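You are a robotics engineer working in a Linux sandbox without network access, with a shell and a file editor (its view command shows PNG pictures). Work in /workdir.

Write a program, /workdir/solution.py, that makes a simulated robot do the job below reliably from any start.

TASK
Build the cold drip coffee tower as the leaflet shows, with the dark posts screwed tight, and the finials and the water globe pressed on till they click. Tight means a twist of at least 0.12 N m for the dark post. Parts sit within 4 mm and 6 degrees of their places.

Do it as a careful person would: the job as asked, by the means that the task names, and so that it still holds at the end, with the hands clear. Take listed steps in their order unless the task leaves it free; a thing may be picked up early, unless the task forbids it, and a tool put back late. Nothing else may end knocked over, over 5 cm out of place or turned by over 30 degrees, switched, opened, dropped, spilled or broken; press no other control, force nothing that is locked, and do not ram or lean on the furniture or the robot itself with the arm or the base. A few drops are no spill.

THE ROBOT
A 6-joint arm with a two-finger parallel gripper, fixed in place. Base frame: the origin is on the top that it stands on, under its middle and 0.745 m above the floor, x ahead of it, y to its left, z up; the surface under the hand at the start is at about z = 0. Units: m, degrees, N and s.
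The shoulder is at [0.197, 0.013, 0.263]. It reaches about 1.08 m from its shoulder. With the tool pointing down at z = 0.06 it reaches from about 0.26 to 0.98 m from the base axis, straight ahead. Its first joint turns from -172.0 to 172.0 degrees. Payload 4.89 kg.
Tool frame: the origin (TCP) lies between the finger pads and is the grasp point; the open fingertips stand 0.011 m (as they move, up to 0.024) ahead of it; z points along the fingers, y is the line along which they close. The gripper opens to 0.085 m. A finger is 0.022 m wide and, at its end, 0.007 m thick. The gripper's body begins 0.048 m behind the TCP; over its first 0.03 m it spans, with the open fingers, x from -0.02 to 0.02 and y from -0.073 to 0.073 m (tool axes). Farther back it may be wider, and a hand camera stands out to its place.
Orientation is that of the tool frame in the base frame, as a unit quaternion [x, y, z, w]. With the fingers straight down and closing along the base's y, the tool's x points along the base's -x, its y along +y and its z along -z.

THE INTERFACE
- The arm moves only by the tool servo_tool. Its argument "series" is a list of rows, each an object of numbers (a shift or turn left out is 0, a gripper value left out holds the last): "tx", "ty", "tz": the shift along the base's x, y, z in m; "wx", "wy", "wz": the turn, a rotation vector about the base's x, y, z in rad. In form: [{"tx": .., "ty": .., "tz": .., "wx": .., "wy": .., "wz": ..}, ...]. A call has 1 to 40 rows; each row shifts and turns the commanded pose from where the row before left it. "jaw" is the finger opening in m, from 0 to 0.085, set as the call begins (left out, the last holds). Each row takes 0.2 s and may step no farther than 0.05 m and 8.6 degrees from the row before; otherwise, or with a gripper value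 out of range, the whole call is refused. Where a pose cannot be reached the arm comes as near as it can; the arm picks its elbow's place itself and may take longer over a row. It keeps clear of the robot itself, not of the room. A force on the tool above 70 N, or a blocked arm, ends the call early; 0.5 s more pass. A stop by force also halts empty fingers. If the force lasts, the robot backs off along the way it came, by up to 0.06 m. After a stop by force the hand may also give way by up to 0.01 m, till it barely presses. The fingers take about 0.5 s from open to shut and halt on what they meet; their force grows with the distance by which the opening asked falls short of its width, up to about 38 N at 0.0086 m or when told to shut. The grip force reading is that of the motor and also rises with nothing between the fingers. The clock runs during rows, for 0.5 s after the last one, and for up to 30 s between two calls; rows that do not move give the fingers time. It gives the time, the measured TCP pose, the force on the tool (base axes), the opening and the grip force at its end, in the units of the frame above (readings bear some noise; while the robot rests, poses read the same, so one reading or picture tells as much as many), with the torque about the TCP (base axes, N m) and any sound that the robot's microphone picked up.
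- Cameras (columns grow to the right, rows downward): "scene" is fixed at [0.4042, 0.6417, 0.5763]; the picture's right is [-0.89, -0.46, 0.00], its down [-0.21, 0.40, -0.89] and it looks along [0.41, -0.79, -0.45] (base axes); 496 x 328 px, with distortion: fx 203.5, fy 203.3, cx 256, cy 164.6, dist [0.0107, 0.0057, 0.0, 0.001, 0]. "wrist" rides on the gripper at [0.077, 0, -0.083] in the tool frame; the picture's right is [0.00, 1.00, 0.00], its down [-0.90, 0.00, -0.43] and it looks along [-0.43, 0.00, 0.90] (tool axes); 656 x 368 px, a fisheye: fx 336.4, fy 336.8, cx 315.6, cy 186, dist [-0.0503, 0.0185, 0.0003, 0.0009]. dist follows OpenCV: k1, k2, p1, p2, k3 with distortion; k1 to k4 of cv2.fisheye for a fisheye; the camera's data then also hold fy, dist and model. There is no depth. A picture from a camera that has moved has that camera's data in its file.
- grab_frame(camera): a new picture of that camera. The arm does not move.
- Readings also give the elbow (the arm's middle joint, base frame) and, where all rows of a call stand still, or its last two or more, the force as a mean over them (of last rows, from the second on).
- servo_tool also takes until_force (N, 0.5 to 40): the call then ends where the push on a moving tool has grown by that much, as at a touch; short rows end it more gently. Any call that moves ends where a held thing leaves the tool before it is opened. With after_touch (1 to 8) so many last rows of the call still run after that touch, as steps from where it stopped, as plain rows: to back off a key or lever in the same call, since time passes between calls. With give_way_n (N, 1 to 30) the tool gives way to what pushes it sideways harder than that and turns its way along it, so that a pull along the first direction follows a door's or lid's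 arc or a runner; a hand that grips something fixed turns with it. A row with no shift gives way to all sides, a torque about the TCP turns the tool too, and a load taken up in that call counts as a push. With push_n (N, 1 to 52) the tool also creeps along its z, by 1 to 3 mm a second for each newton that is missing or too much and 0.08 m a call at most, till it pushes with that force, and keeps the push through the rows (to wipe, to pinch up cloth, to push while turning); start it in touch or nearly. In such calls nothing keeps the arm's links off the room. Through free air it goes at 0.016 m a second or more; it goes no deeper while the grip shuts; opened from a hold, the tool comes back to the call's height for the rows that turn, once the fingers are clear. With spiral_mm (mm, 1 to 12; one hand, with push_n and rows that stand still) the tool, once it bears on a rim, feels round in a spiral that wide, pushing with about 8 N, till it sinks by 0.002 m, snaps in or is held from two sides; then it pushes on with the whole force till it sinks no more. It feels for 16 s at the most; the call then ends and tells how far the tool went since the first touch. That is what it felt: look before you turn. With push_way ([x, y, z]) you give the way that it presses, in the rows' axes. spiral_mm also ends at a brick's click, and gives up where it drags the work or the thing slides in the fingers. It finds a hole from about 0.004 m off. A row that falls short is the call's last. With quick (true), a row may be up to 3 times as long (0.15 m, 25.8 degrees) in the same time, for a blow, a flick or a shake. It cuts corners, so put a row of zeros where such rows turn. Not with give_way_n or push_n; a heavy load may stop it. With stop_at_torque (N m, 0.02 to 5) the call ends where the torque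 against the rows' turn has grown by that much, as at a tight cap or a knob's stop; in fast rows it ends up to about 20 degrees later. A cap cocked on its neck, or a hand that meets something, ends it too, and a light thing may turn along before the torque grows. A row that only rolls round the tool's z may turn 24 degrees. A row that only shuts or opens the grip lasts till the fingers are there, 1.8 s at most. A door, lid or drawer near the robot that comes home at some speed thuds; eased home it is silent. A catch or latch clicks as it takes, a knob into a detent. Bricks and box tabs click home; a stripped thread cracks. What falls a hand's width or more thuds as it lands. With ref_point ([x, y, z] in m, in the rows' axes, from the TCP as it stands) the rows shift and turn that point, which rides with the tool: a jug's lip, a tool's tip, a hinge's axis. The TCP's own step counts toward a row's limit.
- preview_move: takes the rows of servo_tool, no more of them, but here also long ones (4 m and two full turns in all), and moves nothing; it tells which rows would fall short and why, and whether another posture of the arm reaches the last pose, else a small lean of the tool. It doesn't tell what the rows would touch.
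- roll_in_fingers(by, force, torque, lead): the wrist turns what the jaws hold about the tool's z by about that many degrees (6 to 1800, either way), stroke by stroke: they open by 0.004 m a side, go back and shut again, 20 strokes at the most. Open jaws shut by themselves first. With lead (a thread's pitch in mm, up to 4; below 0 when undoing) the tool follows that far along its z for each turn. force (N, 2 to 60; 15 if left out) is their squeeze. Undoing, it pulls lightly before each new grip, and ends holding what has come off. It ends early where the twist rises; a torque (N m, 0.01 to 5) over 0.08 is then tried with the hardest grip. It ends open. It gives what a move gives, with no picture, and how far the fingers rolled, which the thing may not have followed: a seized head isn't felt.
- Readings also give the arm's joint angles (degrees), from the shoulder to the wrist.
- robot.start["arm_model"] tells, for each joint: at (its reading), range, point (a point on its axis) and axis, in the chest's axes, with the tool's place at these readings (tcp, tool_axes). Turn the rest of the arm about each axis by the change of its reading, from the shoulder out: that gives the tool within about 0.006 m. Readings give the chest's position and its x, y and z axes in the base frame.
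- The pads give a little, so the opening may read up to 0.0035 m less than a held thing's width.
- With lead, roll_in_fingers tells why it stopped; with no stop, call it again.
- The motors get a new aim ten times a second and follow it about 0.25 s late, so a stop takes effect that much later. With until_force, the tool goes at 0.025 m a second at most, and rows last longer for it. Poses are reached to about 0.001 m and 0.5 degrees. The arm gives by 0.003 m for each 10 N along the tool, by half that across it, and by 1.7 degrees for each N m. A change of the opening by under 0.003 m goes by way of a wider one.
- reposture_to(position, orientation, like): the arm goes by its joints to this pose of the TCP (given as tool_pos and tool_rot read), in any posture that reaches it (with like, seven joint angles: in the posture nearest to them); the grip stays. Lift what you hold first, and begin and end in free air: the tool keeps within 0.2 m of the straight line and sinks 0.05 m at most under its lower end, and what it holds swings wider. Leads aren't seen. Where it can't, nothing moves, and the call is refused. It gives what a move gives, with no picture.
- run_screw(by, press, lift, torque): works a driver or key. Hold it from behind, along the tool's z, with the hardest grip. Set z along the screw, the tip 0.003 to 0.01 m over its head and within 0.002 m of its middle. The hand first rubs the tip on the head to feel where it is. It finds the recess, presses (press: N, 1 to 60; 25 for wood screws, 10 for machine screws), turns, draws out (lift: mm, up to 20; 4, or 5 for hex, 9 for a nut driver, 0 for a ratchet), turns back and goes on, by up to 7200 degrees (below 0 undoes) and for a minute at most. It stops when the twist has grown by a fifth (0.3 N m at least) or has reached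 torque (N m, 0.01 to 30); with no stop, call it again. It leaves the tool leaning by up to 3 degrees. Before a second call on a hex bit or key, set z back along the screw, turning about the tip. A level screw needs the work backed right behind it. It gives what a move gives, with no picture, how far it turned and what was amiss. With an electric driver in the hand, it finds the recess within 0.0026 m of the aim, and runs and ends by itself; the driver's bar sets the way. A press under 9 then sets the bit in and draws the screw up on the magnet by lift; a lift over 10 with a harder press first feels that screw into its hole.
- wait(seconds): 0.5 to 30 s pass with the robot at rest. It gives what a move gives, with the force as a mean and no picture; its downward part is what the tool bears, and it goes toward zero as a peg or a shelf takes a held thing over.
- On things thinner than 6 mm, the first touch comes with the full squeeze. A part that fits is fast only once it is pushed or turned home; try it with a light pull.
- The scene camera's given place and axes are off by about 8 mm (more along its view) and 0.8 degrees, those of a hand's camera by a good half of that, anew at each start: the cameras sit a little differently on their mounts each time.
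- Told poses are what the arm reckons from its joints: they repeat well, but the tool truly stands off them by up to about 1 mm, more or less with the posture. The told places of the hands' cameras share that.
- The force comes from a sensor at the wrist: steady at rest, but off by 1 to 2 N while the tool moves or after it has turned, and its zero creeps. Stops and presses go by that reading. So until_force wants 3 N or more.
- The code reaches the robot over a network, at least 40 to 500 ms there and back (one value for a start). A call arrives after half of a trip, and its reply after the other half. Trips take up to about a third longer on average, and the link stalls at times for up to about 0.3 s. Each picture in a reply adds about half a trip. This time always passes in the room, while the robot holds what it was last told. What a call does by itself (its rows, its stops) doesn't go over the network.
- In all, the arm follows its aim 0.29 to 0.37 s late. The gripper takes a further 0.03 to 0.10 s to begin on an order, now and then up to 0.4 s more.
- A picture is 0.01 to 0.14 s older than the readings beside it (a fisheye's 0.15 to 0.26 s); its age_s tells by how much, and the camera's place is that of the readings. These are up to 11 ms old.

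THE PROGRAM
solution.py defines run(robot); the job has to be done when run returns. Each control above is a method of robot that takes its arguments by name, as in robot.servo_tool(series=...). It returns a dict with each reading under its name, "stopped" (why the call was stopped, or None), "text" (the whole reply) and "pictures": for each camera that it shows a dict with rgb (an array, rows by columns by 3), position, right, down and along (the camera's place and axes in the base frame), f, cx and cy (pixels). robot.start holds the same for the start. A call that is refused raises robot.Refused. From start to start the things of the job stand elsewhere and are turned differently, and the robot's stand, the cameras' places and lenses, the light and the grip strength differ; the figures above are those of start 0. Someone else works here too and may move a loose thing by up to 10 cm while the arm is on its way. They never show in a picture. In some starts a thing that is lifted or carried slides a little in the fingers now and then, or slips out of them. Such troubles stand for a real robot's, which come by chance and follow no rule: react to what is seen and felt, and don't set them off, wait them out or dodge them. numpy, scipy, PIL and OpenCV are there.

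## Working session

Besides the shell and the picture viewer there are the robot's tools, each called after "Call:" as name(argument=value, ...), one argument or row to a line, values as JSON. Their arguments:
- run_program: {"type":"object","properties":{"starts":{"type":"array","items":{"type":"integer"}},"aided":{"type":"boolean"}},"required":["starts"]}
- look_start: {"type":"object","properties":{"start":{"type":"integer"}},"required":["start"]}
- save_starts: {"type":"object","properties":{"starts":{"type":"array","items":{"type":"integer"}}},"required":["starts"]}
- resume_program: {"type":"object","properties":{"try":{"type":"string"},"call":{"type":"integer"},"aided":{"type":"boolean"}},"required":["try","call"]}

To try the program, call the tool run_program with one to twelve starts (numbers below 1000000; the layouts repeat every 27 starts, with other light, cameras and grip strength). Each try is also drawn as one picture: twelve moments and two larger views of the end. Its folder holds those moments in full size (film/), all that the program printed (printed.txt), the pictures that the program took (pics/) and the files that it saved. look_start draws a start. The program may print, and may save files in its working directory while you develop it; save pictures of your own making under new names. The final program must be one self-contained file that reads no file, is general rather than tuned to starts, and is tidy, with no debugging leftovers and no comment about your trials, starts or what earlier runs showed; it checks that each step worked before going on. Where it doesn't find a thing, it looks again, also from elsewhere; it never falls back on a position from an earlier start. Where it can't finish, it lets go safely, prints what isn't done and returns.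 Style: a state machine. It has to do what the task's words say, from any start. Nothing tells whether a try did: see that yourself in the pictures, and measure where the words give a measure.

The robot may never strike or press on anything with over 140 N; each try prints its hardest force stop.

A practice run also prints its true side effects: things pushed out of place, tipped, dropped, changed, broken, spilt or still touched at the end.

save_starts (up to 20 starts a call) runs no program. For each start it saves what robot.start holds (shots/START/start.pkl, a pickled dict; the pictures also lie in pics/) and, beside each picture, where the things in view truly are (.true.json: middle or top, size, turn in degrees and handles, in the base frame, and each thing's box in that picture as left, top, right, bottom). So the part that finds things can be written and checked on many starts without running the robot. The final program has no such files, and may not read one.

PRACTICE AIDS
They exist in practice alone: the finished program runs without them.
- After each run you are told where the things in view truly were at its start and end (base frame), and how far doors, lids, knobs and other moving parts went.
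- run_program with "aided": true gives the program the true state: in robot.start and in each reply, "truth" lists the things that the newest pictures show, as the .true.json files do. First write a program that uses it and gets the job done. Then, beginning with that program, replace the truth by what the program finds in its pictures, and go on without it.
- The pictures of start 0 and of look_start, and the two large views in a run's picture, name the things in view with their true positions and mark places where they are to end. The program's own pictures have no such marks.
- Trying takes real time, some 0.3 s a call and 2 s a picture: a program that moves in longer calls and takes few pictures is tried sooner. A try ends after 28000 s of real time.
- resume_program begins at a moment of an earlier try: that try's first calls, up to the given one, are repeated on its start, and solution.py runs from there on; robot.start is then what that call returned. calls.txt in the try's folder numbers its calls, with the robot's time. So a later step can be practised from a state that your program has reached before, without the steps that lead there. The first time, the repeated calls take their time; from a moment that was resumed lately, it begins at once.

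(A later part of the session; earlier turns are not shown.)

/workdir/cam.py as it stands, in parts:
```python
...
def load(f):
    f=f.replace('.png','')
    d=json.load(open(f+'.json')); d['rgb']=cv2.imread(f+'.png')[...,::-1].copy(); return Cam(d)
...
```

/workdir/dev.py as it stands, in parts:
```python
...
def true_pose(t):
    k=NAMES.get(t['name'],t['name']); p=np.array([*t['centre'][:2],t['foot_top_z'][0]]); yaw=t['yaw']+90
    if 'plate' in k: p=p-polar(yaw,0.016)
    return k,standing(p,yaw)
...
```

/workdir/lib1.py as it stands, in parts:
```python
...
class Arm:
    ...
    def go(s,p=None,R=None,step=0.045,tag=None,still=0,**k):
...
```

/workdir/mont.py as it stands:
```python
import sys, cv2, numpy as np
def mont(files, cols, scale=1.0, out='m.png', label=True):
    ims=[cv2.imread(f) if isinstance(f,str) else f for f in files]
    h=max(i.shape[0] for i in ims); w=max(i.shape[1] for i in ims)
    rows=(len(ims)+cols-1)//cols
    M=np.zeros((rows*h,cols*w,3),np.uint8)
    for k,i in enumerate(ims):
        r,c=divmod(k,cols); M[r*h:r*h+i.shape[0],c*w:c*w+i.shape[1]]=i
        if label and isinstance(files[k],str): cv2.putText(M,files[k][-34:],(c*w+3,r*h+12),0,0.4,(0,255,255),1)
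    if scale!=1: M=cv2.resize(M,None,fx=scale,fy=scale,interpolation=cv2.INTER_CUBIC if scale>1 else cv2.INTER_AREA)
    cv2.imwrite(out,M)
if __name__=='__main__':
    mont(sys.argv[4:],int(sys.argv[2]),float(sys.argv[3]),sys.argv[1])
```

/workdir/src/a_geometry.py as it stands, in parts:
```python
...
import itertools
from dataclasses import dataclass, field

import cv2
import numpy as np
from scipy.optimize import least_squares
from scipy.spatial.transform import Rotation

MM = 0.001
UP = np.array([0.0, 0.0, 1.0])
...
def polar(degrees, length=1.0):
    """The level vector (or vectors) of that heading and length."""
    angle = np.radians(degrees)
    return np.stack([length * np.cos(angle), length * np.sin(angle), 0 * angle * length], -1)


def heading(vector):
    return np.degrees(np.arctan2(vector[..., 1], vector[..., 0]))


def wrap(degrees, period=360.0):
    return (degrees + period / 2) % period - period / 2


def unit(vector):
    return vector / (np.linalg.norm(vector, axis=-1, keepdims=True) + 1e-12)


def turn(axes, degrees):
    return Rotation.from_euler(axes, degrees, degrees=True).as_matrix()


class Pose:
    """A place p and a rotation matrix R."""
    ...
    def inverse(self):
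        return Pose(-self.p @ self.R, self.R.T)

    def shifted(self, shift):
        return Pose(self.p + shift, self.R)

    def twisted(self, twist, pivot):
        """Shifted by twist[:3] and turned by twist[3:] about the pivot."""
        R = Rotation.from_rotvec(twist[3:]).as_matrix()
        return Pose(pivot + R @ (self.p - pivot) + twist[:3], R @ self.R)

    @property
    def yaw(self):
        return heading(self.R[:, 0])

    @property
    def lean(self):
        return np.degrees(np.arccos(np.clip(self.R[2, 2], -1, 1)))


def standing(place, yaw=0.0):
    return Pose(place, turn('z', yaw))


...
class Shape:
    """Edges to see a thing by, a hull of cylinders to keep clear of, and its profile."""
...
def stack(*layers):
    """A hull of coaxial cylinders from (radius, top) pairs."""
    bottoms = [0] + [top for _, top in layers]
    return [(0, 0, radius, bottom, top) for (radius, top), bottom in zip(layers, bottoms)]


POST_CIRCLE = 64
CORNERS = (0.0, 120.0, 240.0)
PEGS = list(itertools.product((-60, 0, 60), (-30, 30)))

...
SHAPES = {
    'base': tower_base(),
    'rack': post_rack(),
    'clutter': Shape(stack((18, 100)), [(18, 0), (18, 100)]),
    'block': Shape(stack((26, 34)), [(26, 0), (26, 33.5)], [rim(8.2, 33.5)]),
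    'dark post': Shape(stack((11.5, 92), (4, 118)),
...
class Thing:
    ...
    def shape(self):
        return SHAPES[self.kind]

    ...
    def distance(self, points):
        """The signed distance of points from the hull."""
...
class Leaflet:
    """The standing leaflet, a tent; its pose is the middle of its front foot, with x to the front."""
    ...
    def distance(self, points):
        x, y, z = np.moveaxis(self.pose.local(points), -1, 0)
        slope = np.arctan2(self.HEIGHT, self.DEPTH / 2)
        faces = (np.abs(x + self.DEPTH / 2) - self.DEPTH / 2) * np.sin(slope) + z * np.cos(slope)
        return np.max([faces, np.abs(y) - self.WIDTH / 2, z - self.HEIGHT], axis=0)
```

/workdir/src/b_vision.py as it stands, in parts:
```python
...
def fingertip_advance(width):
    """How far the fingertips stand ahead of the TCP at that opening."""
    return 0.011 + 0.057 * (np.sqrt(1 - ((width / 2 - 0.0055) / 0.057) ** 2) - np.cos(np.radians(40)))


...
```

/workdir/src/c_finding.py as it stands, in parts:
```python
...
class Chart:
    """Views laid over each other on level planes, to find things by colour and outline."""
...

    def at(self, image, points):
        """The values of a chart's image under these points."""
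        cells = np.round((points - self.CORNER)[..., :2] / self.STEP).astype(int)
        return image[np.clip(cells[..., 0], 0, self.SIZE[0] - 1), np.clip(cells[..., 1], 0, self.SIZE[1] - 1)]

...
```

```bash
cd /workdir; cat > src/d_planning.py <<'E'


# ---------------------------------------------------------------- keeping clear

SHOULDER = np.array([0.06, 0.0, 0.263])
UPPER_ARM, FOREARM = 0.425, 0.392
PEDESTAL = Thing('pedestal', standing(SHOULDER * [1, 1, 0]))


def attitude(yaw, tilt=0.0):
    """The tool's axes with the fingers down, then tilted forward along the yaw."""
    return turn('ZY', [yaw, -tilt]) @ np.diag([-1.0, 1.0, -1.0])


def posture(places, axes):
    """For tool poses: the centres of balls along the arm, the last joint's angle, and which are in reach."""
    wrist3 = places - 0.242 * axes[:, :, 2]
    radius = np.hypot(*(wrist3 - SHOULDER)[:, :2].T)
    swing = heading(wrist3 - SHOULDER) - np.degrees(np.arcsin(np.minimum(0.134 / radius, 1)))
    left = polar(swing + 90)
    onward = unit(np.cross(axes[:, :, 2], left))
    span = wrist3 - 0.1 * onward - 0.134 * left - SHOULDER
    length = np.linalg.norm(span, axis=1, keepdims=True)
    along = (UPPER_ARM ** 2 - FOREARM ** 2 + length ** 2) / (2 * length)
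    elbow = along * unit(span) + np.sqrt(np.maximum(UPPER_ARM ** 2 - along ** 2, 0)) * np.cross(unit(span), left)
    balls = [share * elbow + 0.138 * left for share in np.linspace(0.5, 1, 5)]
    balls += [elbow + side * left for side in (0.027, 0.08)]
    balls += [elbow + share * (span - elbow) + 0.007 * left for share in np.linspace(0.1, 1, 9)]
    balls += [span + side * left for side in (-0.013, 0.05, 0.09, 0.134)]
    balls += [span + 0.134 * left + share * onward for share in (0.05, 0.11)]
    roll = np.degrees(np.arctan2((axes[:, :, 1] * onward).sum(1), -(axes[:, :, 0] * onward).sum(1)))
    in_reach = ((length[:, 0] < 0.807) & (length[:, 0] > 0.17) & (np.abs(roll) < 168)
                & ((span * polar(swing)).sum(1) > 0.13) & (np.abs((axes[:, :, 2] * left).sum(1)) < 0.9))
    return SHOULDER + np.stack(balls, 1), roll, in_reach


ARM_RADII = np.r_[[0.07] * 7, [0.055] * 15]


def hand_balls(width):
    """Balls (x, y, z, radius) round the fingers' ends, and round the rest of the hand and its camera."""
    pad, tip = width / 2 / MM, fingertip_advance(width) / MM
    ends = [(x, pad + 3.5, tip - back, 6.5) for x in (-7, 0, 7) for back in (4, 12, 20)]
    ends += [(x, pad + 8, tip - 28, 11) for x in (-5, 5)]
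    rest = [(x, y, z, radius) for x in (-7, 7) for y, z, radius in
            ((pad + 16, tip - 48, 19), (pad / 2 + 32, tip / 2 - 67, 21), (48, -87, 25))]
    middle = [(0, 0, -72, 27), (0, 0, -110, 49), (0, 0, -155, 49), (0, 0, -200, 52), (0, 0, -260, 55),
              (85, 0, -100, 45)]
    mirror = [1, -1, 1, 1]
    return np.vstack([ends, np.multiply(ends, mirror)]) * MM, np.vstack([rest, np.multiply(rest, mirror), middle]) * MM


def thing_balls(thing):
    """Balls that together cover a thing."""
    across = np.arange(-6, 7) * 0.014
    levels = np.linspace(0.004, thing.shape.height - 0.004, 1 + int(thing.shape.height / 0.014))
    points = thing.pose(list(itertools.product(across, across, levels)))
    depths = -thing.distance(points)
    points = points[(depths > -0.002) & (depths < 0.016)]
    return np.c_[points, np.full(len(points), 0.012)]


class Body:
    """The robot, with an opening and perhaps a load (in the tool's axes), among things."""
    FAR = 0.04

    def __init__(self, things, width, load=None, floor=0.0):
        self.things, self.floor = things, floor
        ends, rest = hand_balls(width)
        self.balls = np.vstack([ends, rest, *([thing_balls(load)] if load else [])])
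        self.ends, self.hand = len(ends), len(ends) + len(rest)

    def clearance(self, poses, touching=None):
        """The room round the robot at each pose, below zero where it can't be there.

        With a list of things that are being worked at, the load isn't counted, nor are the
        fingers' ends against these things and the table.
        """
        places, axes = np.array([pose.p for pose in poses]), np.array([pose.R for pose in poses])
        links, _, in_reach = posture(places, axes)
        balls = self.balls if touching is None else self.balls[:self.hand]
        centres = np.concatenate([places[:, None] + balls[:, :3] @ axes.transpose(0, 2, 1), links], 1)
        radii = np.broadcast_to(np.r_[balls[:, 3], ARM_RADII], centres.shape[:2])
        gaps = centres[..., 2] - radii
        gaps[:, :len(balls)] -= self.floor
        if touching is not None:
            gaps[:, :self.ends] = self.FAR
        for thing in [PEDESTAL, *self.things]:
            near = np.linalg.norm(centres - thing.middle, axis=2) < thing.extent + radii + self.FAR
            near[:, :self.ends] &= thing not in (touching or ())
            near[:, len(balls):] &= thing is not PEDESTAL
            if near.any():
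                gaps[near] = np.minimum(gaps[near], thing.distance(centres[near]) - radii[near])
        return np.where(in_reach, np.minimum(gaps.min(1), self.FAR), -1.0)

    def column(self, foot):
        """Poses straight above this one, as far up as the robot can go."""
        poses = [foot.shifted(rise * UP) for rise in (0, 0.02, 0.04, 0.06, 0.09, 0.12, 0.15, 0.19, 0.24, 0.3)]
        room = self.clearance(poses, ())
        blocked = np.flatnonzero(room[1:] < max(min(room[0], 0), -0.5) - 0.003)
        return poses[:blocked[0] + 1] if len(blocked) else poses

    def route(self, start, goal):
        """Poses to go through: up from the start, across, and down to the goal; None if there is no way."""
        ups, downs = self.column(start), self.column(goal)
        poses = ups + downs + stations(start, goal)
        room = self.clearance(poses)
        places = np.array([pose.p for pose in poses])
        turns = np.array([Rotation.from_matrix(pose.R).as_quat() for pose in poses])
        lengths = (np.linalg.norm(places[:, None] - places, axis=2) + 0.04
                   + 0.1 * np.arccos(np.minimum(np.abs(turns @ turns.T), 1)))
        upright = np.zeros(lengths.shape, bool)
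        upright[0, :len(ups)] = upright[len(ups):len(ups) + len(downs), len(ups)] = True
        for margin in (0.02, 0.008, 0.0):
            links = np.where(np.outer(room >= margin, room >= margin) | upright, lengths, 0)
            sure = upright.copy()
            for _ in range(400):
                before = dijkstra(links, indices=0, return_predecessors=True)[1]
                path = [len(ups)]
                while path[0] > 0:
                    path.insert(0, before[path[0]])
                if path[0] < 0:
                    break
                doubtful = [leg for leg in zip(path, path[1:]) if not sure[leg]]
                if not doubtful:
                    return [poses[index] for index in path[1:]]
                a, b = max(doubtful, key=lambda leg: lengths[leg])
                if self.clearance(between(poses[a], poses[b], 0.015, 6)).min() >= margin:
                    sure[a, b] = sure[b, a] = True
                else:
                    links[a, b] = links[b, a] = 0
        return None


def between(start, goal, step, degrees):
    """Poses at even steps from after the start up to the goal."""
    twist = start.twist_to(goal)
    count = int(max(np.linalg.norm(twist[:3]) / step, np.degrees(np.linalg.norm(twist[3:])) / degrees)) + 1
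    return [start.twisted(twist * (index + 1) / count, start.p) for index in range(count)]


def stations(start, goal, count=90):
    """Poses strewn about the way from start to goal, turned the way round that the wrist allows."""
    ends = np.array([start.p, goal.p])
    axes = np.array([start.R, goal.R])
    yaws = heading(axes[:, :, 1]) - 90
    tilts = np.degrees(np.arctan2(-axes[:, 2, 0], -axes[:, 2, 2]))
    wound = heading(ends - SHOULDER) - posture(ends, axes)[1]
    yaws = wound + wrap(yaws - wound)
    chance = np.random.default_rng(0)
    poses = []
    for share in np.linspace(0, 1, count):
        weights = np.array([1 - share, share])
        place = weights @ ends + chance.normal(0, 0.06, 3) * [1, 1, 0] + chance.uniform(0, 0.28) * UP
        poses.append(Pose(place, attitude(weights @ yaws, weights @ tilts)))
    return poses


# ---------------------------------------------------------------- the parts and their places

@dataclass
class Part:
    """How a kind of part is gripped and where it sits (mm)."""
    width: float        # between the fingers
    low: float          # the fingertips stay so far above its foot
    band: float         # the height of the middle of what they grip
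    seat: float         # the height of its foot in the tower
    entry: float        # how deep it goes onto or into its mate
    mate: str
    joint: str = 'rests'
    outer: bool = False


PARTS = {
    'dark post': Part(22, 64, 83, 28, 7, 'base', 'screws', outer=True),
    'carafe': Part(44, 59.5, 68, 24, 5, 'base'),
    'ring plate': Part(68, 1.8, 6, 117, 26, 'dark post'),
    'glass': Part(51, 47, 60, 119, 8, 'ring plate'),
    'filter': Part(10, 37, 42, 131, 58, 'glass'),
    'dish': Part(54, 7, 12, 182.5, 6.5, 'glass'),
    'pale post': Part(18.5, 76, 94, 127, 16, 'dark post', outer=True),
    'valve plate': Part(68, 1.8, 6, 231, 20, 'pale post'),
    'finial': Part(17.5, 2, 8, 241, 10, 'pale post', 'clicks', outer=True),
    'valve': Part(28, 29, 34.5, 212, 29, 'valve plate'),
    'globe': Part(52, 65, 72, 251, 13, 'valve', 'clicks'),
    'lid': Part(17.5, 18.5, 24, 323.5, 6.5, 'globe'),
}

# The leaflet's steps: a kind of part, and its pose on the base.
STEPS = [(kind, standing(polar(corner, POST_CIRCLE * part.outer) * MM + part.seat * MM * UP))
         for kind, part in PARTS.items() for corner in CORNERS[:3 if part.outer else 1]]


@dataclass
class Grasp:
    hand: Pose          # the tool in the part's axes
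    width: float
    cost: float

    @property
    def opening(self):
        return min(self.width + (0.022 if self.width < 0.06 else 0.011), 0.085)


def grasps(kind, to_mount):
    """The ways to hold an upright part, the best first; to mount it fewer will do than to shift it."""
    part = PARTS[kind]

    def grasp(spot, yaw, tilt, width, cost):
        axes = attitude(yaw, tilt)
        tip = (part.low + 11 * abs(np.sin(np.radians(tilt)))) * MM
        band = max(part.band * MM, tip + 0.002)
        ahead = (band - tip) / np.cos(np.radians(tilt)) - fingertip_advance(width * MM)
        place = np.array([spot * MM, 0, band]) + ahead * axes[:, 2]
        return Grasp(Pose(place, axes), width * MM, cost + abs(tilt) / 25 + 0.05 * (tilt < 0))

    if 'plate' in kind:
        found = [grasp(9, 0, 0, part.width, 0), grasp(9, 180, 0, part.width, 0.3)]
        if not to_mount:
            found += [grasp(spot, yaw, tilt, 26, 0.5 + spot / 100) for spot in (42, 54, 62)
                      for yaw in (0, 180) for tilt in range(-48, 49, 6)]
    else:
        most = 0 if to_mount and part.joint == 'screws' else 24 if to_mount else 32
        found = [grasp(0, 0, tilt, part.width, 0) for tilt in range(-most, most + 1, 8)]
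    return sorted(found, key=lambda grasp: grasp.cost)


@dataclass
class Stand:
    """A pose of the tool at a part, and how good it is."""
    tool: Pose
    merit: float


def best_stand(part, grasp, body, rise, touching=()):
    """The best turn of a grasp round a part, with room to come and go from that far above; or None."""
    turns = np.arange(0, 360, part.shape.symmetry or 10)
    tools = [part.pose @ standing((0, 0, 0), angle) @ grasp.hand for angle in turns]
    room = body.clearance(tools + [tool.shifted(rise * UP) for tool in tools], touching).reshape(2, -1).min(0)
    roll = posture(np.array([tool.p for tool in tools]), np.array([tool.R for tool in tools]))[1]
    merits = np.where(room >= 0, 60 * np.minimum(room, 0.015) - 0.4 * np.abs(roll) / 180, -np.inf)
    return Stand(tools[merits.argmax()], merits.max()) if room.max() >= 0 else None


def hover_height(kind):
    """How far above its grasp the open hand is clear of a part, and sees it well."""
    return max(SHAPES[kind].height - PARTS[kind].low * MM + 0.022, 0.05)


@dataclass
class Transfer:
    """A part, how to grip it, and the spot where it is to be put down (None: in the tower)."""
    thing: Thing
    grasp: Grasp
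    merit: float
    spot: Pose = None


class World:
    """What is known of the table: the base and the steps done on it, loose parts, and other things."""
    LOOK_GAP = 0.022

    def __init__(self):
        self.base = None
        self.done = 0
        self.loose = []
        self.others = []
        self.ground = None

    def seat(self, step):
        kind, pose = STEPS[step]
        return Thing(kind, self.base.pose @ pose)

    def tower(self, steps=None):
        if self.base is None:
            return []
        built = [self.seat(step) for step in range(self.done if steps is None else steps)]
        return [self.base] + [thing.at(thing.pose.shifted(-THREAD_DEPTH * UP)) if thing.kind == 'dark post' else thing
                              for thing in built]

    def things(self, but=None):
        return [thing for thing in self.tower() + self.loose + self.others if thing is not but]

    def things_at(self, step, but):
        """The things that will be about when that step is due."""
        later = {kind for kind, _ in STEPS[step:]}
        return (self.tower(step) + self.others
                + [thing for thing in self.loose if thing.kind in later and thing is not but])

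    def pick_stand(self, thing, grasp, things):
        return best_stand(thing, grasp, Body(things, grasp.opening), hover_height(thing.kind))

    def seat_stand(self, step, grasp, things):
        seat = self.seat(step)
        part = PARTS[seat.kind]
        mates = [thing for thing in things if thing.kind != 'leaflet' and thing.distance(seat.pose.p) < 0.003]
        rise = max(part.entry * MM + self.LOOK_GAP, hover_height(seat.kind))
        return best_stand(seat, grasp, Body(things, grasp.width + 0.012), rise, mates)

    def mounting(self, thing, step, things):
        """The best way to take a part from where it is to its seat, or None."""
        best = None
        for grasp in grasps(thing.kind, True):
            if best and best.merit > 1.8 - grasp.cost:
                break
            pick = self.pick_stand(thing, grasp, things)
            place = pick and self.seat_stand(step, grasp, things)
            if place and (best is None or pick.merit + place.merit - grasp.cost > best.merit):
                best = Transfer(thing, grasp, pick.merit + place.merit - grasp.cost)
        return best

    def free_spots(self, thing):
        """Poses on the table where a part would have room, the handiest first."""
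        cells = np.array(list(itertools.product(np.arange(0.24, 0.9, 0.015), np.arange(-0.5, 0.45, 0.015), [0])))
        cells = cells[(np.abs(np.linalg.norm(cells - PEDESTAL.pose.p, axis=1) - 0.6) < 0.26)
                      & (Chart.at(self.ground, cells) > 0.025)]
        hull, spots = thing.shape.hull, []
        for yaw in np.arange(0, thing.shape.symmetry or 1, 20):
            points = cells[:, None] + np.c_[hull[:, :2], np.full(len(hull), 0.008)] @ turn('z', yaw).T
            room = np.min([other.distance(points) for other in self.things(thing)], axis=0)
            room = (np.minimum(room, Chart.at(self.ground, points) + 0.01) - hull[:, 2]).min(1)
            way = np.linalg.norm(cells - thing.pose.p, axis=1) + np.linalg.norm(cells - self.base.pose.p, axis=1)
            spots += [(length - 12 * min(gap, 0.05), standing(cell, yaw))
                      for length, gap, cell in zip(way, room, cells) if gap > 0.025]
        chosen = []
        for _, pose in sorted(spots, key=lambda spot: spot[0]):
            if all(np.linalg.norm(pose.p - other.p) > 0.04 or abs(pose.yaw - other.yaw) > 25 for other in chosen):
                chosen.append(pose)
                yield pose

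    def shifting(self, thing, step):
        """A way to move a part now to a spot from which it can be mounted in its turn, or None."""
        now, then = self.things(thing), self.things_at(step, thing)
        picks = [(self.pick_stand(thing, grasp, now), grasp) for grasp in grasps(thing.kind, False)]
        picks = sorted([(pick.merit - grasp.cost, grasp) for pick, grasp in picks if pick], key=lambda entry: -entry[0])
        for spot in itertools.islice(self.free_spots(thing), 60 if picks else 0):
            later = self.mounting(thing.at(spot), step, then)
            for merit, grasp in picks[:4] if later and later.merit > 1.0 else ():
                if self.pick_stand(thing.at(spot), grasp, now):
                    return Transfer(thing, grasp, merit, spot)
        return None

    def next_transfer(self):
        """First fetches parts that couldn't be mounted from where they are; else does the step that is due."""
        last_steps = {kind: step for step, (kind, _) in enumerate(STEPS) if step >= self.done}
        due = STEPS[self.done][0]
        for thing in self.loose:
            step = last_steps[thing.kind]
            then = [other for other in self.things_at(step, thing) if other.kind != thing.kind or other not in self.loose]
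            if thing.kind != due and not self.mounting(thing, step, then):
                shift = self.shifting(thing, step)
                if shift:
                    return shift
        ready = [thing for thing in self.loose if thing.kind == due]
        ways = [self.mounting(thing, self.done, self.things(thing)) for thing in ready]
        if any(ways):
            return max(filter(None, ways), key=lambda way: way.merit - np.linalg.norm(way.thing.pose.p))
        return next(filter(None, (self.shifting(thing, self.done) for thing in ready)), None)
E
python - <<'E'
a=open('/workdir/src/a_geometry.py').read()
a=a.replace("from scipy.optimize import least_squares\n","from scipy.optimize import least_squares\nfrom scipy.sparse.csgraph import dijkstra\n").replace("from dataclasses import dataclass, field\n","from dataclasses import dataclass\nfrom enum import Enum, auto\n")
a=a.replace("""    @property
    def yaw(self):""",'''    def twist_to(self, goal):
        return np.r_[goal.p - self.p, Rotation.from_matrix(goal.R @ self.R.T).as_rotvec()]

    @property
    def yaw(self):''')
a=a.replace("""    'clutter': Shape(""","""    'pedestal': Shape(stack((90, 330)), [(90, 0), (90, 330)]),
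    'clutter': Shape(""")
a=a.replace("POST_CIRCLE = 64\n","POST_CIRCLE = 64\nTHREAD_DEPTH = 3 * MM\n")
open('/workdir/src/a_geometry.py','w').write(a)
c=open('/workdir/src/c_finding.py').read()
c=c.replace('''    def at(self, image, points):
        """The values of a chart's image under these points."""
        cells = np.round((points - self.CORNER)[..., :2] / self.STEP).astype(int)
        return image[np.clip(cells[..., 0], 0, self.SIZE[0] - 1), np.clip(cells[..., 1], 0, self.SIZE[1] - 1)]''','''    @classmethod
    def at(cls, image, points):
        """The values of a chart's image under these points."""
        cells = np.round((points - cls.CORNER)[..., :2] / cls.STEP).astype(int)
        return image[np.clip(cells[..., 0], 0, cls.SIZE[0] - 1), np.clip(cells[..., 1], 0, cls.SIZE[1] - 1)]''')
open('/workdir/src/c_finding.py','w').write(c)
E
cat > tp.py <<'E'
from dev import *
def loadworld(n):
    W,g=pickle.load(open(f'pics/world{n}.pkl','rb')); w=World(); w.ground=g
    for k,p,R in W:
        t=Leaflet(Pose(p,R)) if k=='leaflet' else Thing(k,Pose(p,R))
        if k=='base': w.base=t
        elif k in PARTS: w.loose.append(t)
        else: w.others.append(t)
    return w
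def tilt(R): return np.degrees(np.arctan2(-R[2,0],-R[2,2]))
def sim(n):
    w=loadworld(n); t0=time.time(); at=Pose(w.base.pose.p+UP*.25,attitude(0)); out=[]
    while w.done<len(STEPS):
        t=w.next_transfer()
        if not t: out.append('STUCK '+STEPS[w.done][0]); break
        th=w.things(t.thing); k=t.thing.kind
        pk=w.pick_stand(t.thing,t.grasp,th); hov=pk.tool.shifted(UP*hover_height(k))
        r=Body(w.things(),t.grasp.opening).route(at,hov)
        if not r: out.append('NOROUTE-to '+k)
        pl=w.pick_stand(t.thing.at(t.spot),t.grasp,th) if t.spot else w.seat_stand(w.done,t.grasp,th)
        goal=pl.tool.shifted(UP*(w.LOOK_GAP+(0 if t.spot else PARTS[k].entry*MM)))
        r=Body(th,t.grasp.width,t.thing.at(t.grasp.hand.inverse())).route(pk.tool,goal)
        if not r: out.append('NOROUTE '+k)
        at=pl.tool.shifted(UP*hover_height(k)); tl=tilt(t.grasp.hand.R)
        if t.spot: out.append('shift%d %s t%.0f x%.0f m%.1f/%.1f->%s'%(w.done,k,tl,t.grasp.hand.p[0]*1000,pk.merit,pl.merit,t.spot.p[:2].round(2))); t.thing.pose=t.spot
        else:
            if abs(tl)>1 or min(pk.merit,pl.merit)<.25 or len(r or [])>4: out.append('%s t%.0f m%.1f/%.1f n%d'%(k,tl,pk.merit,pl.merit,len(r or [])))
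            w.loose.remove(t.thing); w.done+=1
    print(n,'%.0fs'%(time.time()-t0),' | '.join(out),flush=True)
if __name__=='__main__':
    R=Rotation.from_quat([0.149,0.989,0,0.002]).as_matrix(); b,roll,ok=posture(np.array([[0.6365,-0.1679,0.4261]]),R[None]); print(roll,ok,b[0,5].round(3))
    for n in range(int(sys.argv[1]),15,2): sim(n)
E
(python tp.py 0 > /tmp/a0 2>&1 &  sleep 1; python tp.py 1 > /tmp/a1 2>&1; wait); cat /tmp/a0 /tmp/a1
```

```text
Still running in the background as job /tmp/bash_jobs.1000/8e036e038c4d (pid 3557).
```

```bash
cd /workdir; cat /tmp/a0 /tmp/a1; ps aux | grep tp.py | head; ls -la src
```

```text
[-12.03069714] [ True] [ 0.154 -0.021  0.678]
0 84s shift0 valve plate t24 x63 m0.9/0.6->[0.36 0.16] | carafe t8 m0.9/0.5 n4 | STUCK valve
2 94s shift0 valve plate t6 x56 m0.9/0.8->[0.54 0.15] | shift2 dark post t8 x-1 m0.8/0.9->[ 0.81 -0.29] | carafe t8 m0.9/0.5 n4 | finial t16 m0.9/0.9 n4 | STUCK valve
4 79s shift0 valve plate t-12 x59 m0.1/0.8->[0.45 0.27] | carafe t8 m0.9/0.5 n4 | glass t-8 m0.9/0.9 n3 | STUCK valve
6 115s shift0 valve plate t-0 x62 m0.9/0.8->[0.6  0.15] | carafe t8 m0.9/0.5 n4 | STUCK valve
8 102s shift3 valve plate t-36 x75 m-0.1/0.7->[0.66 0.06] | carafe t-8 m0.8/0.5 n4 | finial t16 m0.6/0.9 n4 | STUCK valve
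10 100s shift0 valve plate t6 x44 m0.9/0.6->[ 0.86 -0.3 ] | carafe t8 m0.9/0.5 n4 | finial t16 m0.6/0.9 n4 | STUCK valve
12 96s shift0 valve plate t-0 x42 m0.9/0.6->[0.38 0.18] | carafe t8 m0.9/0.5 n4 | finial t-8 m0.9/0.9 n3 | finial t-8 m0.9/0.9 n4 | STUCK valve
14 100s shift2 dark post t8 x-1 m0.8/0.9->[ 0.74 -0.29] | carafe t8 m0.9/0.5 n4 | shift4 valve plate t12 x59 m0.8/0.2->[ 0.51 -0.08] | finial t-8 m0.9/0.9 n3 | finial t24 m0.5/0.9 n3 | STUCK valve
[-12.03069714] [ True] [ 0.154 -0.021  0.678]
1 122s shift0 valve plate t-0 x54 m0.9/0.6->[ 0.75 -0.5 ] | carafe t8 m0.9/0.5 n4 | finial t8 m0.9/0.9 n3 | finial t8 m0.8/0.9 n4 | STUCK valve
3 95s shift0 valve plate t-18 x49 m0.6/0.5->[0.57 0.16] | shift2 dark post t16 x-2 m0.8/0.9->[ 0.81 -0.29] | carafe t8 m0.9/0.5 n4 | pale post t8 m0.9/0.9 n3 | finial t-8 m0.5/0.9 n3 | finial t8 m0.7/0.9 n4 | STUCK valve
5 96s shift0 valve plate t24 x71 m0.8/0.8->[0.69 0.03] | shift2 dark post t16 x-2 m0.8/0.9->[ 0.69 -0.33] | carafe t8 m0.9/0.5 n4 | pale post t8 m0.9/0.9 n3 | finial t-8 m0.9/0.9 n4 | STUCK valve
7 142s carafe t8 m0.9/0.5 n4 | finial t-8 m0.9/0.9 n3 | finial t-16 m0.9/0.9 n4 | STUCK valve
9 82s shift0 valve plate t-12 x47 m0.6/0.7->[0.41 0.15] | carafe t8 m0.9/0.5 n4 | finial t24 m0.9/0.9 n3 | STUCK valve
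11 67s shift2 dark post t8 x-1 m0.8/0.8->[ 0.83 -0.17] | carafe t-0 m0.9/0.2 n4 | STUCK valve plate
13 72s shift0 valve plate t30 x73 m0.5/0.7->[0.56 0.18] | carafe t8 m0.9/0.5 n3 | STUCK valve
agent     3693  0.0  0.0   4320  2664 ?        S    23:54   0:00 grep tp.py
total 72
drwxr-xr-x 2 agent agent  4096 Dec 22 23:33 .
drwxr-xr-x 7 agent agent  4096 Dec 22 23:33 ..
-rw-r--r-- 1 agent agent 12556 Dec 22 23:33 a_geometry.py
-rw-r--r-- 1 agent agent 12371 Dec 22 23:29 b_vision.py
-rw-r--r-- 1 agent agent  8330 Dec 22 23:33 c_finding.py
-rw-r--r-- 1 agent agent 17562 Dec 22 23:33 d_planning.py
```

```bash
cd /workdir; cat truth.py | head -20; cat > t9.py <<'E'
from tp import *
from truth import things
for s in range(27):
    T=[true_pose(t) for t in things(s)]; D=dict(T)
    if 'valve plate' not in D: print(s,'none'); continue
    p=D['valve plate']; v=p.p-SHOULDER*[1,1,0]; th=Thing('valve plate',p)
    ob=[Thing(k,q) for k,q in T if k in SHAPES and k!='valve plate']
    ok=[]
    for g in grasps('valve plate',False):
        st=best_stand(th,g,Body(ob,g.opening),0.05)
        if st: ok.append('t%.0f/x%.0f/y%.0f/%.1f'%(tilt(g.hand.R),g.hand.p[0]*1000,heading(g.hand.R[:,1])-90,st.merit))
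    vv=D.get('valve'); 
    print(s,'r%.3f mis %.0f'%(np.linalg.norm(v),wrap(p.yaw-heading(-v),120)),'valve r%.2f'%np.linalg.norm(vv.p-SHOULDER*[1,1,0]) if vv else '',len(ok),ok[:3])
E
timeout 500 python t9.py
```

```text
import json, numpy as np, pickle
def things(s):
    seen={}
    for c in ['scene','wrist']:
        for t in json.load(open(f'shots/{s}/pics/000_{c}.true.json'))['things']:
            seen[(t['name'],tuple(t['centre']))]=t
    return list(seen.values())
0 r1.052 mis -13 valve r0.94 5 ['t24/x63/y-180/0.9', 't24/x71/y-180/0.9', 't30/x53/y-180/0.5']
1 r0.964 mis 2 valve r0.84 15 ['t-0/x54/y-180/0.9', 't-0/x62/y-180/0.9', 't6/x44/y-180/0.9']
2 r0.989 mis -11 valve r0.63 17 ['t6/x56/y-180/0.9', 't6/x64/y-180/0.9', 't12/x47/y-180/0.9']
3 r1.011 mis 35 valve r0.56 10 ['t-18/x49/y0/0.6', 't-18/x61/y0/0.6', 't-18/x69/y0/0.6']
4 r1.002 mis 28 valve r0.69 3 ['t-12/x59/y0/0.1', 't-12/x67/y0/-0.3', 't-18/x49/y0/-0.0']
5 r0.989 mis -57 valve r0.95 19 ['t24/x63/y-180/0.6', 't-24/x63/y0/0.6', 't24/x71/y-180/0.8']
6 r0.970 mis -10 valve r0.80 15 ['t-0/x62/y-180/0.9', 't6/x44/y-180/0.9', 't6/x56/y-180/0.9']
7 r0.890 mis 26 valve r0.53 82 ['t-0/x9/y0/0.8', 't-0/x9/y-180/0.8', 't-0/x42/y0/0.7']
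8 r1.035 mis 50 valve r0.64 0 []
9 r0.994 mis 30 valve r0.94 15 ['t12/x47/y-180/0.4', 't-12/x47/y0/0.6', 't12/x59/y-180/0.1']
10 r0.980 mis -16 valve r0.65 18 ['t6/x44/y-180/0.9', 't6/x56/y-180/0.9', 't6/x64/y-180/0.9']
11 r1.040 mis -58 valve r0.45 0 []
12 r0.931 mis -17 valve r0.91 41 ['t-0/x42/y-180/0.9', 't-0/x54/y-180/0.9', 't-0/x62/y-180/0.9']
13 r1.035 mis -43 valve r0.60 12 ['t30/x73/y-180/0.8', 't-30/x73/y0/0.6', 't36/x67/y-180/0.1']
14 r1.008 mis 17 valve r0.81 25 ['t12/x59/y-180/0.8', 't-12/x59/y0/0.6', 't12/x67/y-180/0.8']
15 r0.957 mis 43 valve r0.63 16 ['t-0/x62/y0/0.6', 't-6/x44/y0/0.6', 't-6/x56/y0/0.6']
16 r0.956 mis -47 valve r0.72 50 ['t6/x44/y-180/0.8', 't-6/x44/y0/0.6', 't6/x56/y-180/0.8']
17 r1.010 mis 44 valve r0.86 7 ['t-18/x69/y0/0.6', 't-24/x51/y0/0.6', 't-24/x63/y0/0.6']
18 r0.973 mis -39 valve r0.54 4 ['t-6/x56/y0/0.1', 't-6/x64/y0/-0.2', 't-12/x47/y0/0.0']
19 r0.996 mis 52 valve r1.00 8 ['t-24/x51/y0/0.6', 't24/x63/y-180/-0.1', 't-24/x63/y0/0.6']
20 r0.922 mis -58 valve r0.40 61 ['t-0/x42/y0/0.7', 't-0/x42/y-180/0.8', 't-0/x54/y0/0.7']
21 r1.047 mis -10 valve r0.62 5 ['t18/x69/y-180/0.9', 't24/x51/y-180/0.9', 't24/x63/y-180/0.9']
22 r1.008 mis -0 valve r0.58 9 ['t12/x47/y-180/0.9', 't12/x59/y-180/0.8', 't12/x67/y-180/0.5']
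23 r0.954 mis 38 valve r0.85 17 ['t-0/x54/y0/0.6', 't-0/x62/y0/0.6', 't-6/x44/y0/0.6']
24 r1.040 mis -28 valve r0.82 22 ['t24/x63/y-180/0.9', 't-24/x63/y0/0.5', 't24/x71/y-180/0.9']
25 r1.024 mis -23 valve r0.54 21 ['t18/x61/y-180/0.9', 't-18/x61/y0/0.5', 't18/x69/y-180/0.9']
26 r0.994 mis -40 valve r0.86 32 ['t12/x59/y-180/0.8', 't-12/x59/y0/0.6', 't12/x67/y-180/0.8']
```

```bash
cd /workdir; python - <<'E'
s=open('src/d_planning.py').read()
s=s.replace("""            found += [grasp(spot, yaw, tilt, 26, 0.5 + spot / 100) for spot in (42, 54, 62)
                      for yaw in (0, 180) for tilt in range(-48, 49, 6)]
""","""            found += [grasp(spot, yaw, tilt, 26, 0.5 + spot / 100) for spot in (44, 54, 62)
                      for yaw in (0, 180) for tilt in range(-42, 43, 6)]
            found += [grasp(10, yaw, side * tilt, part.width, 1.2)
                      for yaw, side in ((0, 1), (180, -1)) for tilt in range(6, 43, 4)]
""")
s=s.replace("cost + abs(tilt) / 25 +","cost + abs(tilt) / 16 +")
s=s.replace("60 * np.minimum(room, 0.015) - 0.4","80 * np.minimum(room, 0.007) + 15 * np.minimum(room, 0.03) - 0.4")
s=s.replace("best.merit > 1.8 - grasp.cost","best.merit > 2 - grasp.cost").replace("later.merit > 1.0","later.merit > 1.2")
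s=s.replace("Part(28, 29, 34.5,","Part(28, 30, 34.5,")
s=s.replace("""        most = 0 if to_mount and part.joint == 'screws' else 24 if to_mount else 32
""","""        most = 0 if to_mount and part.joint == 'screws' else 16 if kind == 'valve' and to_mount else 24
""")
s=s.replace("""        mates = [thing for thing in things if thing.kind != 'leaflet' and thing.distance(seat.pose.p) < 0.003]
""","""        mates = [thing for thing in things if thing.distance(thing_balls(seat)[:, :3]).min() < 0.006]
""")
open('src/d_planning.py','w').write(s)
E
sed -i 's/min(pk.merit,pl.merit)<.25/min(pk.merit,pl.merit)<.3/' tp.py
(timeout 500 python tp.py 0 > /tmp/a0 2>&1 &  sleep 1; timeout 500 python tp.py 1 > /tmp/a1 2>&1; wait); cat /tmp/a0 /tmp/a1
```

```text
[-12.03069714] [ True] [ 0.154 -0.021  0.678]
0 8s shift0 valve plate t24 x53 m0.8/0.6->[0.36 0.16] | valve t8 m1.0/0.8 n4
2 7s shift0 valve plate t6 x56 m1.0/0.9->[0.54 0.15] | shift2 dark post t8 x-1 m0.7/1.0->[ 0.81 -0.29] | finial t8 m0.5/1.0 n4
4 9s shift0 valve plate t-12 x59 m0.4/0.9->[0.45 0.27] | glass t-8 m1.0/1.0 n3 | valve t8 m0.6/0.8 n4
6 8s shift0 valve plate t-0 x62 m1.0/0.8->[0.6  0.15] | globe t-8 m1.0/1.0 n4
8 9s shift3 valve plate t-36 x75 m-0.1/0.6->[0.66 0.06] | carafe t-8 m0.7/0.6 n4 | finial t16 m0.6/1.0 n4
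10 9s shift0 valve plate t6 x46 m1.0/0.7->[ 0.86 -0.3 ] | shift0 valve t-0 x0 m0.8/1.0->[0.54 0.03] | finial t16 m0.6/1.0 n4 | globe t-8 m1.0/1.0 n4
12 11s shift0 valve plate t-0 x44 m1.0/0.7->[0.35 0.21] | finial t-8 m1.0/1.0 n3 | finial t-8 m0.8/1.0 n4 | valve t8 m0.8/0.8 n3 | globe t-8 m1.0/1.0 n4
14 12s shift2 dark post t8 x-1 m0.7/1.0->[ 0.74 -0.29] | shift4 valve plate t12 x49 m0.9/0.4->[ 0.51 -0.08] | finial t-8 m1.0/1.0 n3 | finial t24 m0.6/0.9 n3
[-12.03069714] [ True] [ 0.154 -0.021  0.678]
1 10s shift0 valve plate t-0 x54 m1.0/0.6->[ 0.75 -0.5 ] | finial t8 m1.0/1.0 n3 | finial t8 m0.7/1.0 n4 | globe t-8 m1.0/1.0 n4
3 8s shift0 valve plate t-18 x51 m0.7/0.6->[0.57 0.16] | shift2 dark post t16 x-2 m0.7/1.0->[ 0.81 -0.29] | pale post t8 m1.0/0.9 n3 | finial t-8 m0.7/1.0 n3 | finial t8 m0.6/1.0 n4
5 10s shift0 valve plate t22 x5 m0.7/0.6->[ 0.68 -0.33] | shift0 valve t16 x-6 m1.0/1.0->[ 0.89 -0.12] | shift2 dark post t16 x-2 m0.7/0.7->[ 0.74 -0.5 ] | pale post t8 m1.0/0.9 n3 | finial t-8 m1.0/1.0 n4 | globe t-8 m1.0/1.0 n4
7 10s finial t-8 m0.8/1.0 n3 | finial t-16 m0.9/1.0 n4 | globe t-24 m1.0/1.0 n4
9 9s shift0 valve plate t-12 x49 m0.7/0.7->[0.41 0.15] | shift0 valve t8 x-3 m1.0/1.0->[0.71 0.03] | finial t16 m0.6/1.0 n3
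11 7s shift2 dark post t8 x-1 m0.8/0.9->[ 0.83 -0.17] | STUCK valve plate
13 7s shift0 valve plate t30 x73 m0.6/0.7->[0.56 0.18]
```

```bash
cd /workdir; cat > t9.py <<'E'
from tp import *
w=loadworld(11); th=[t for t in w.loose if t.kind=='valve plate'][0]; print(th.pose.p,th.pose.yaw,w.base.pose.p)
for step in (0,3,5):
  things=w.things_at(step,th)
  for g in grasps('valve plate',False):
    tools=[th.pose@standing((0,0,0),a)@g.hand for a in (0,120,240)]
    for t in tools:
        l,roll,ok=posture(t.p[None],t.R[None])
        L=np.linalg.norm(l[0,16]-SHOULDER)
        if L<0.81 and abs(tilt(t.R))<39:
            b=Body([],g.opening); c0=b.clearance([t],())[0]
            bad=[(o.kind,round(Body([o],g.opening).clearance([t],())[0],3)) for o in things]; bad={k:v for k,v in bad if v<min(c0,0)}
            print(step,'t%.0f x%.0f roll %.0f L %.3f'%(tilt(t.R),g.hand.p[0]*1000,roll[0],L),ok,round(c0,3),bad)
E
timeout 500 python t9.py
```

```text
[ 1.0363432  -0.35826814  0.        ] 102.05398352080687 [ 0.67448642 -0.17768871  0.        ]
```

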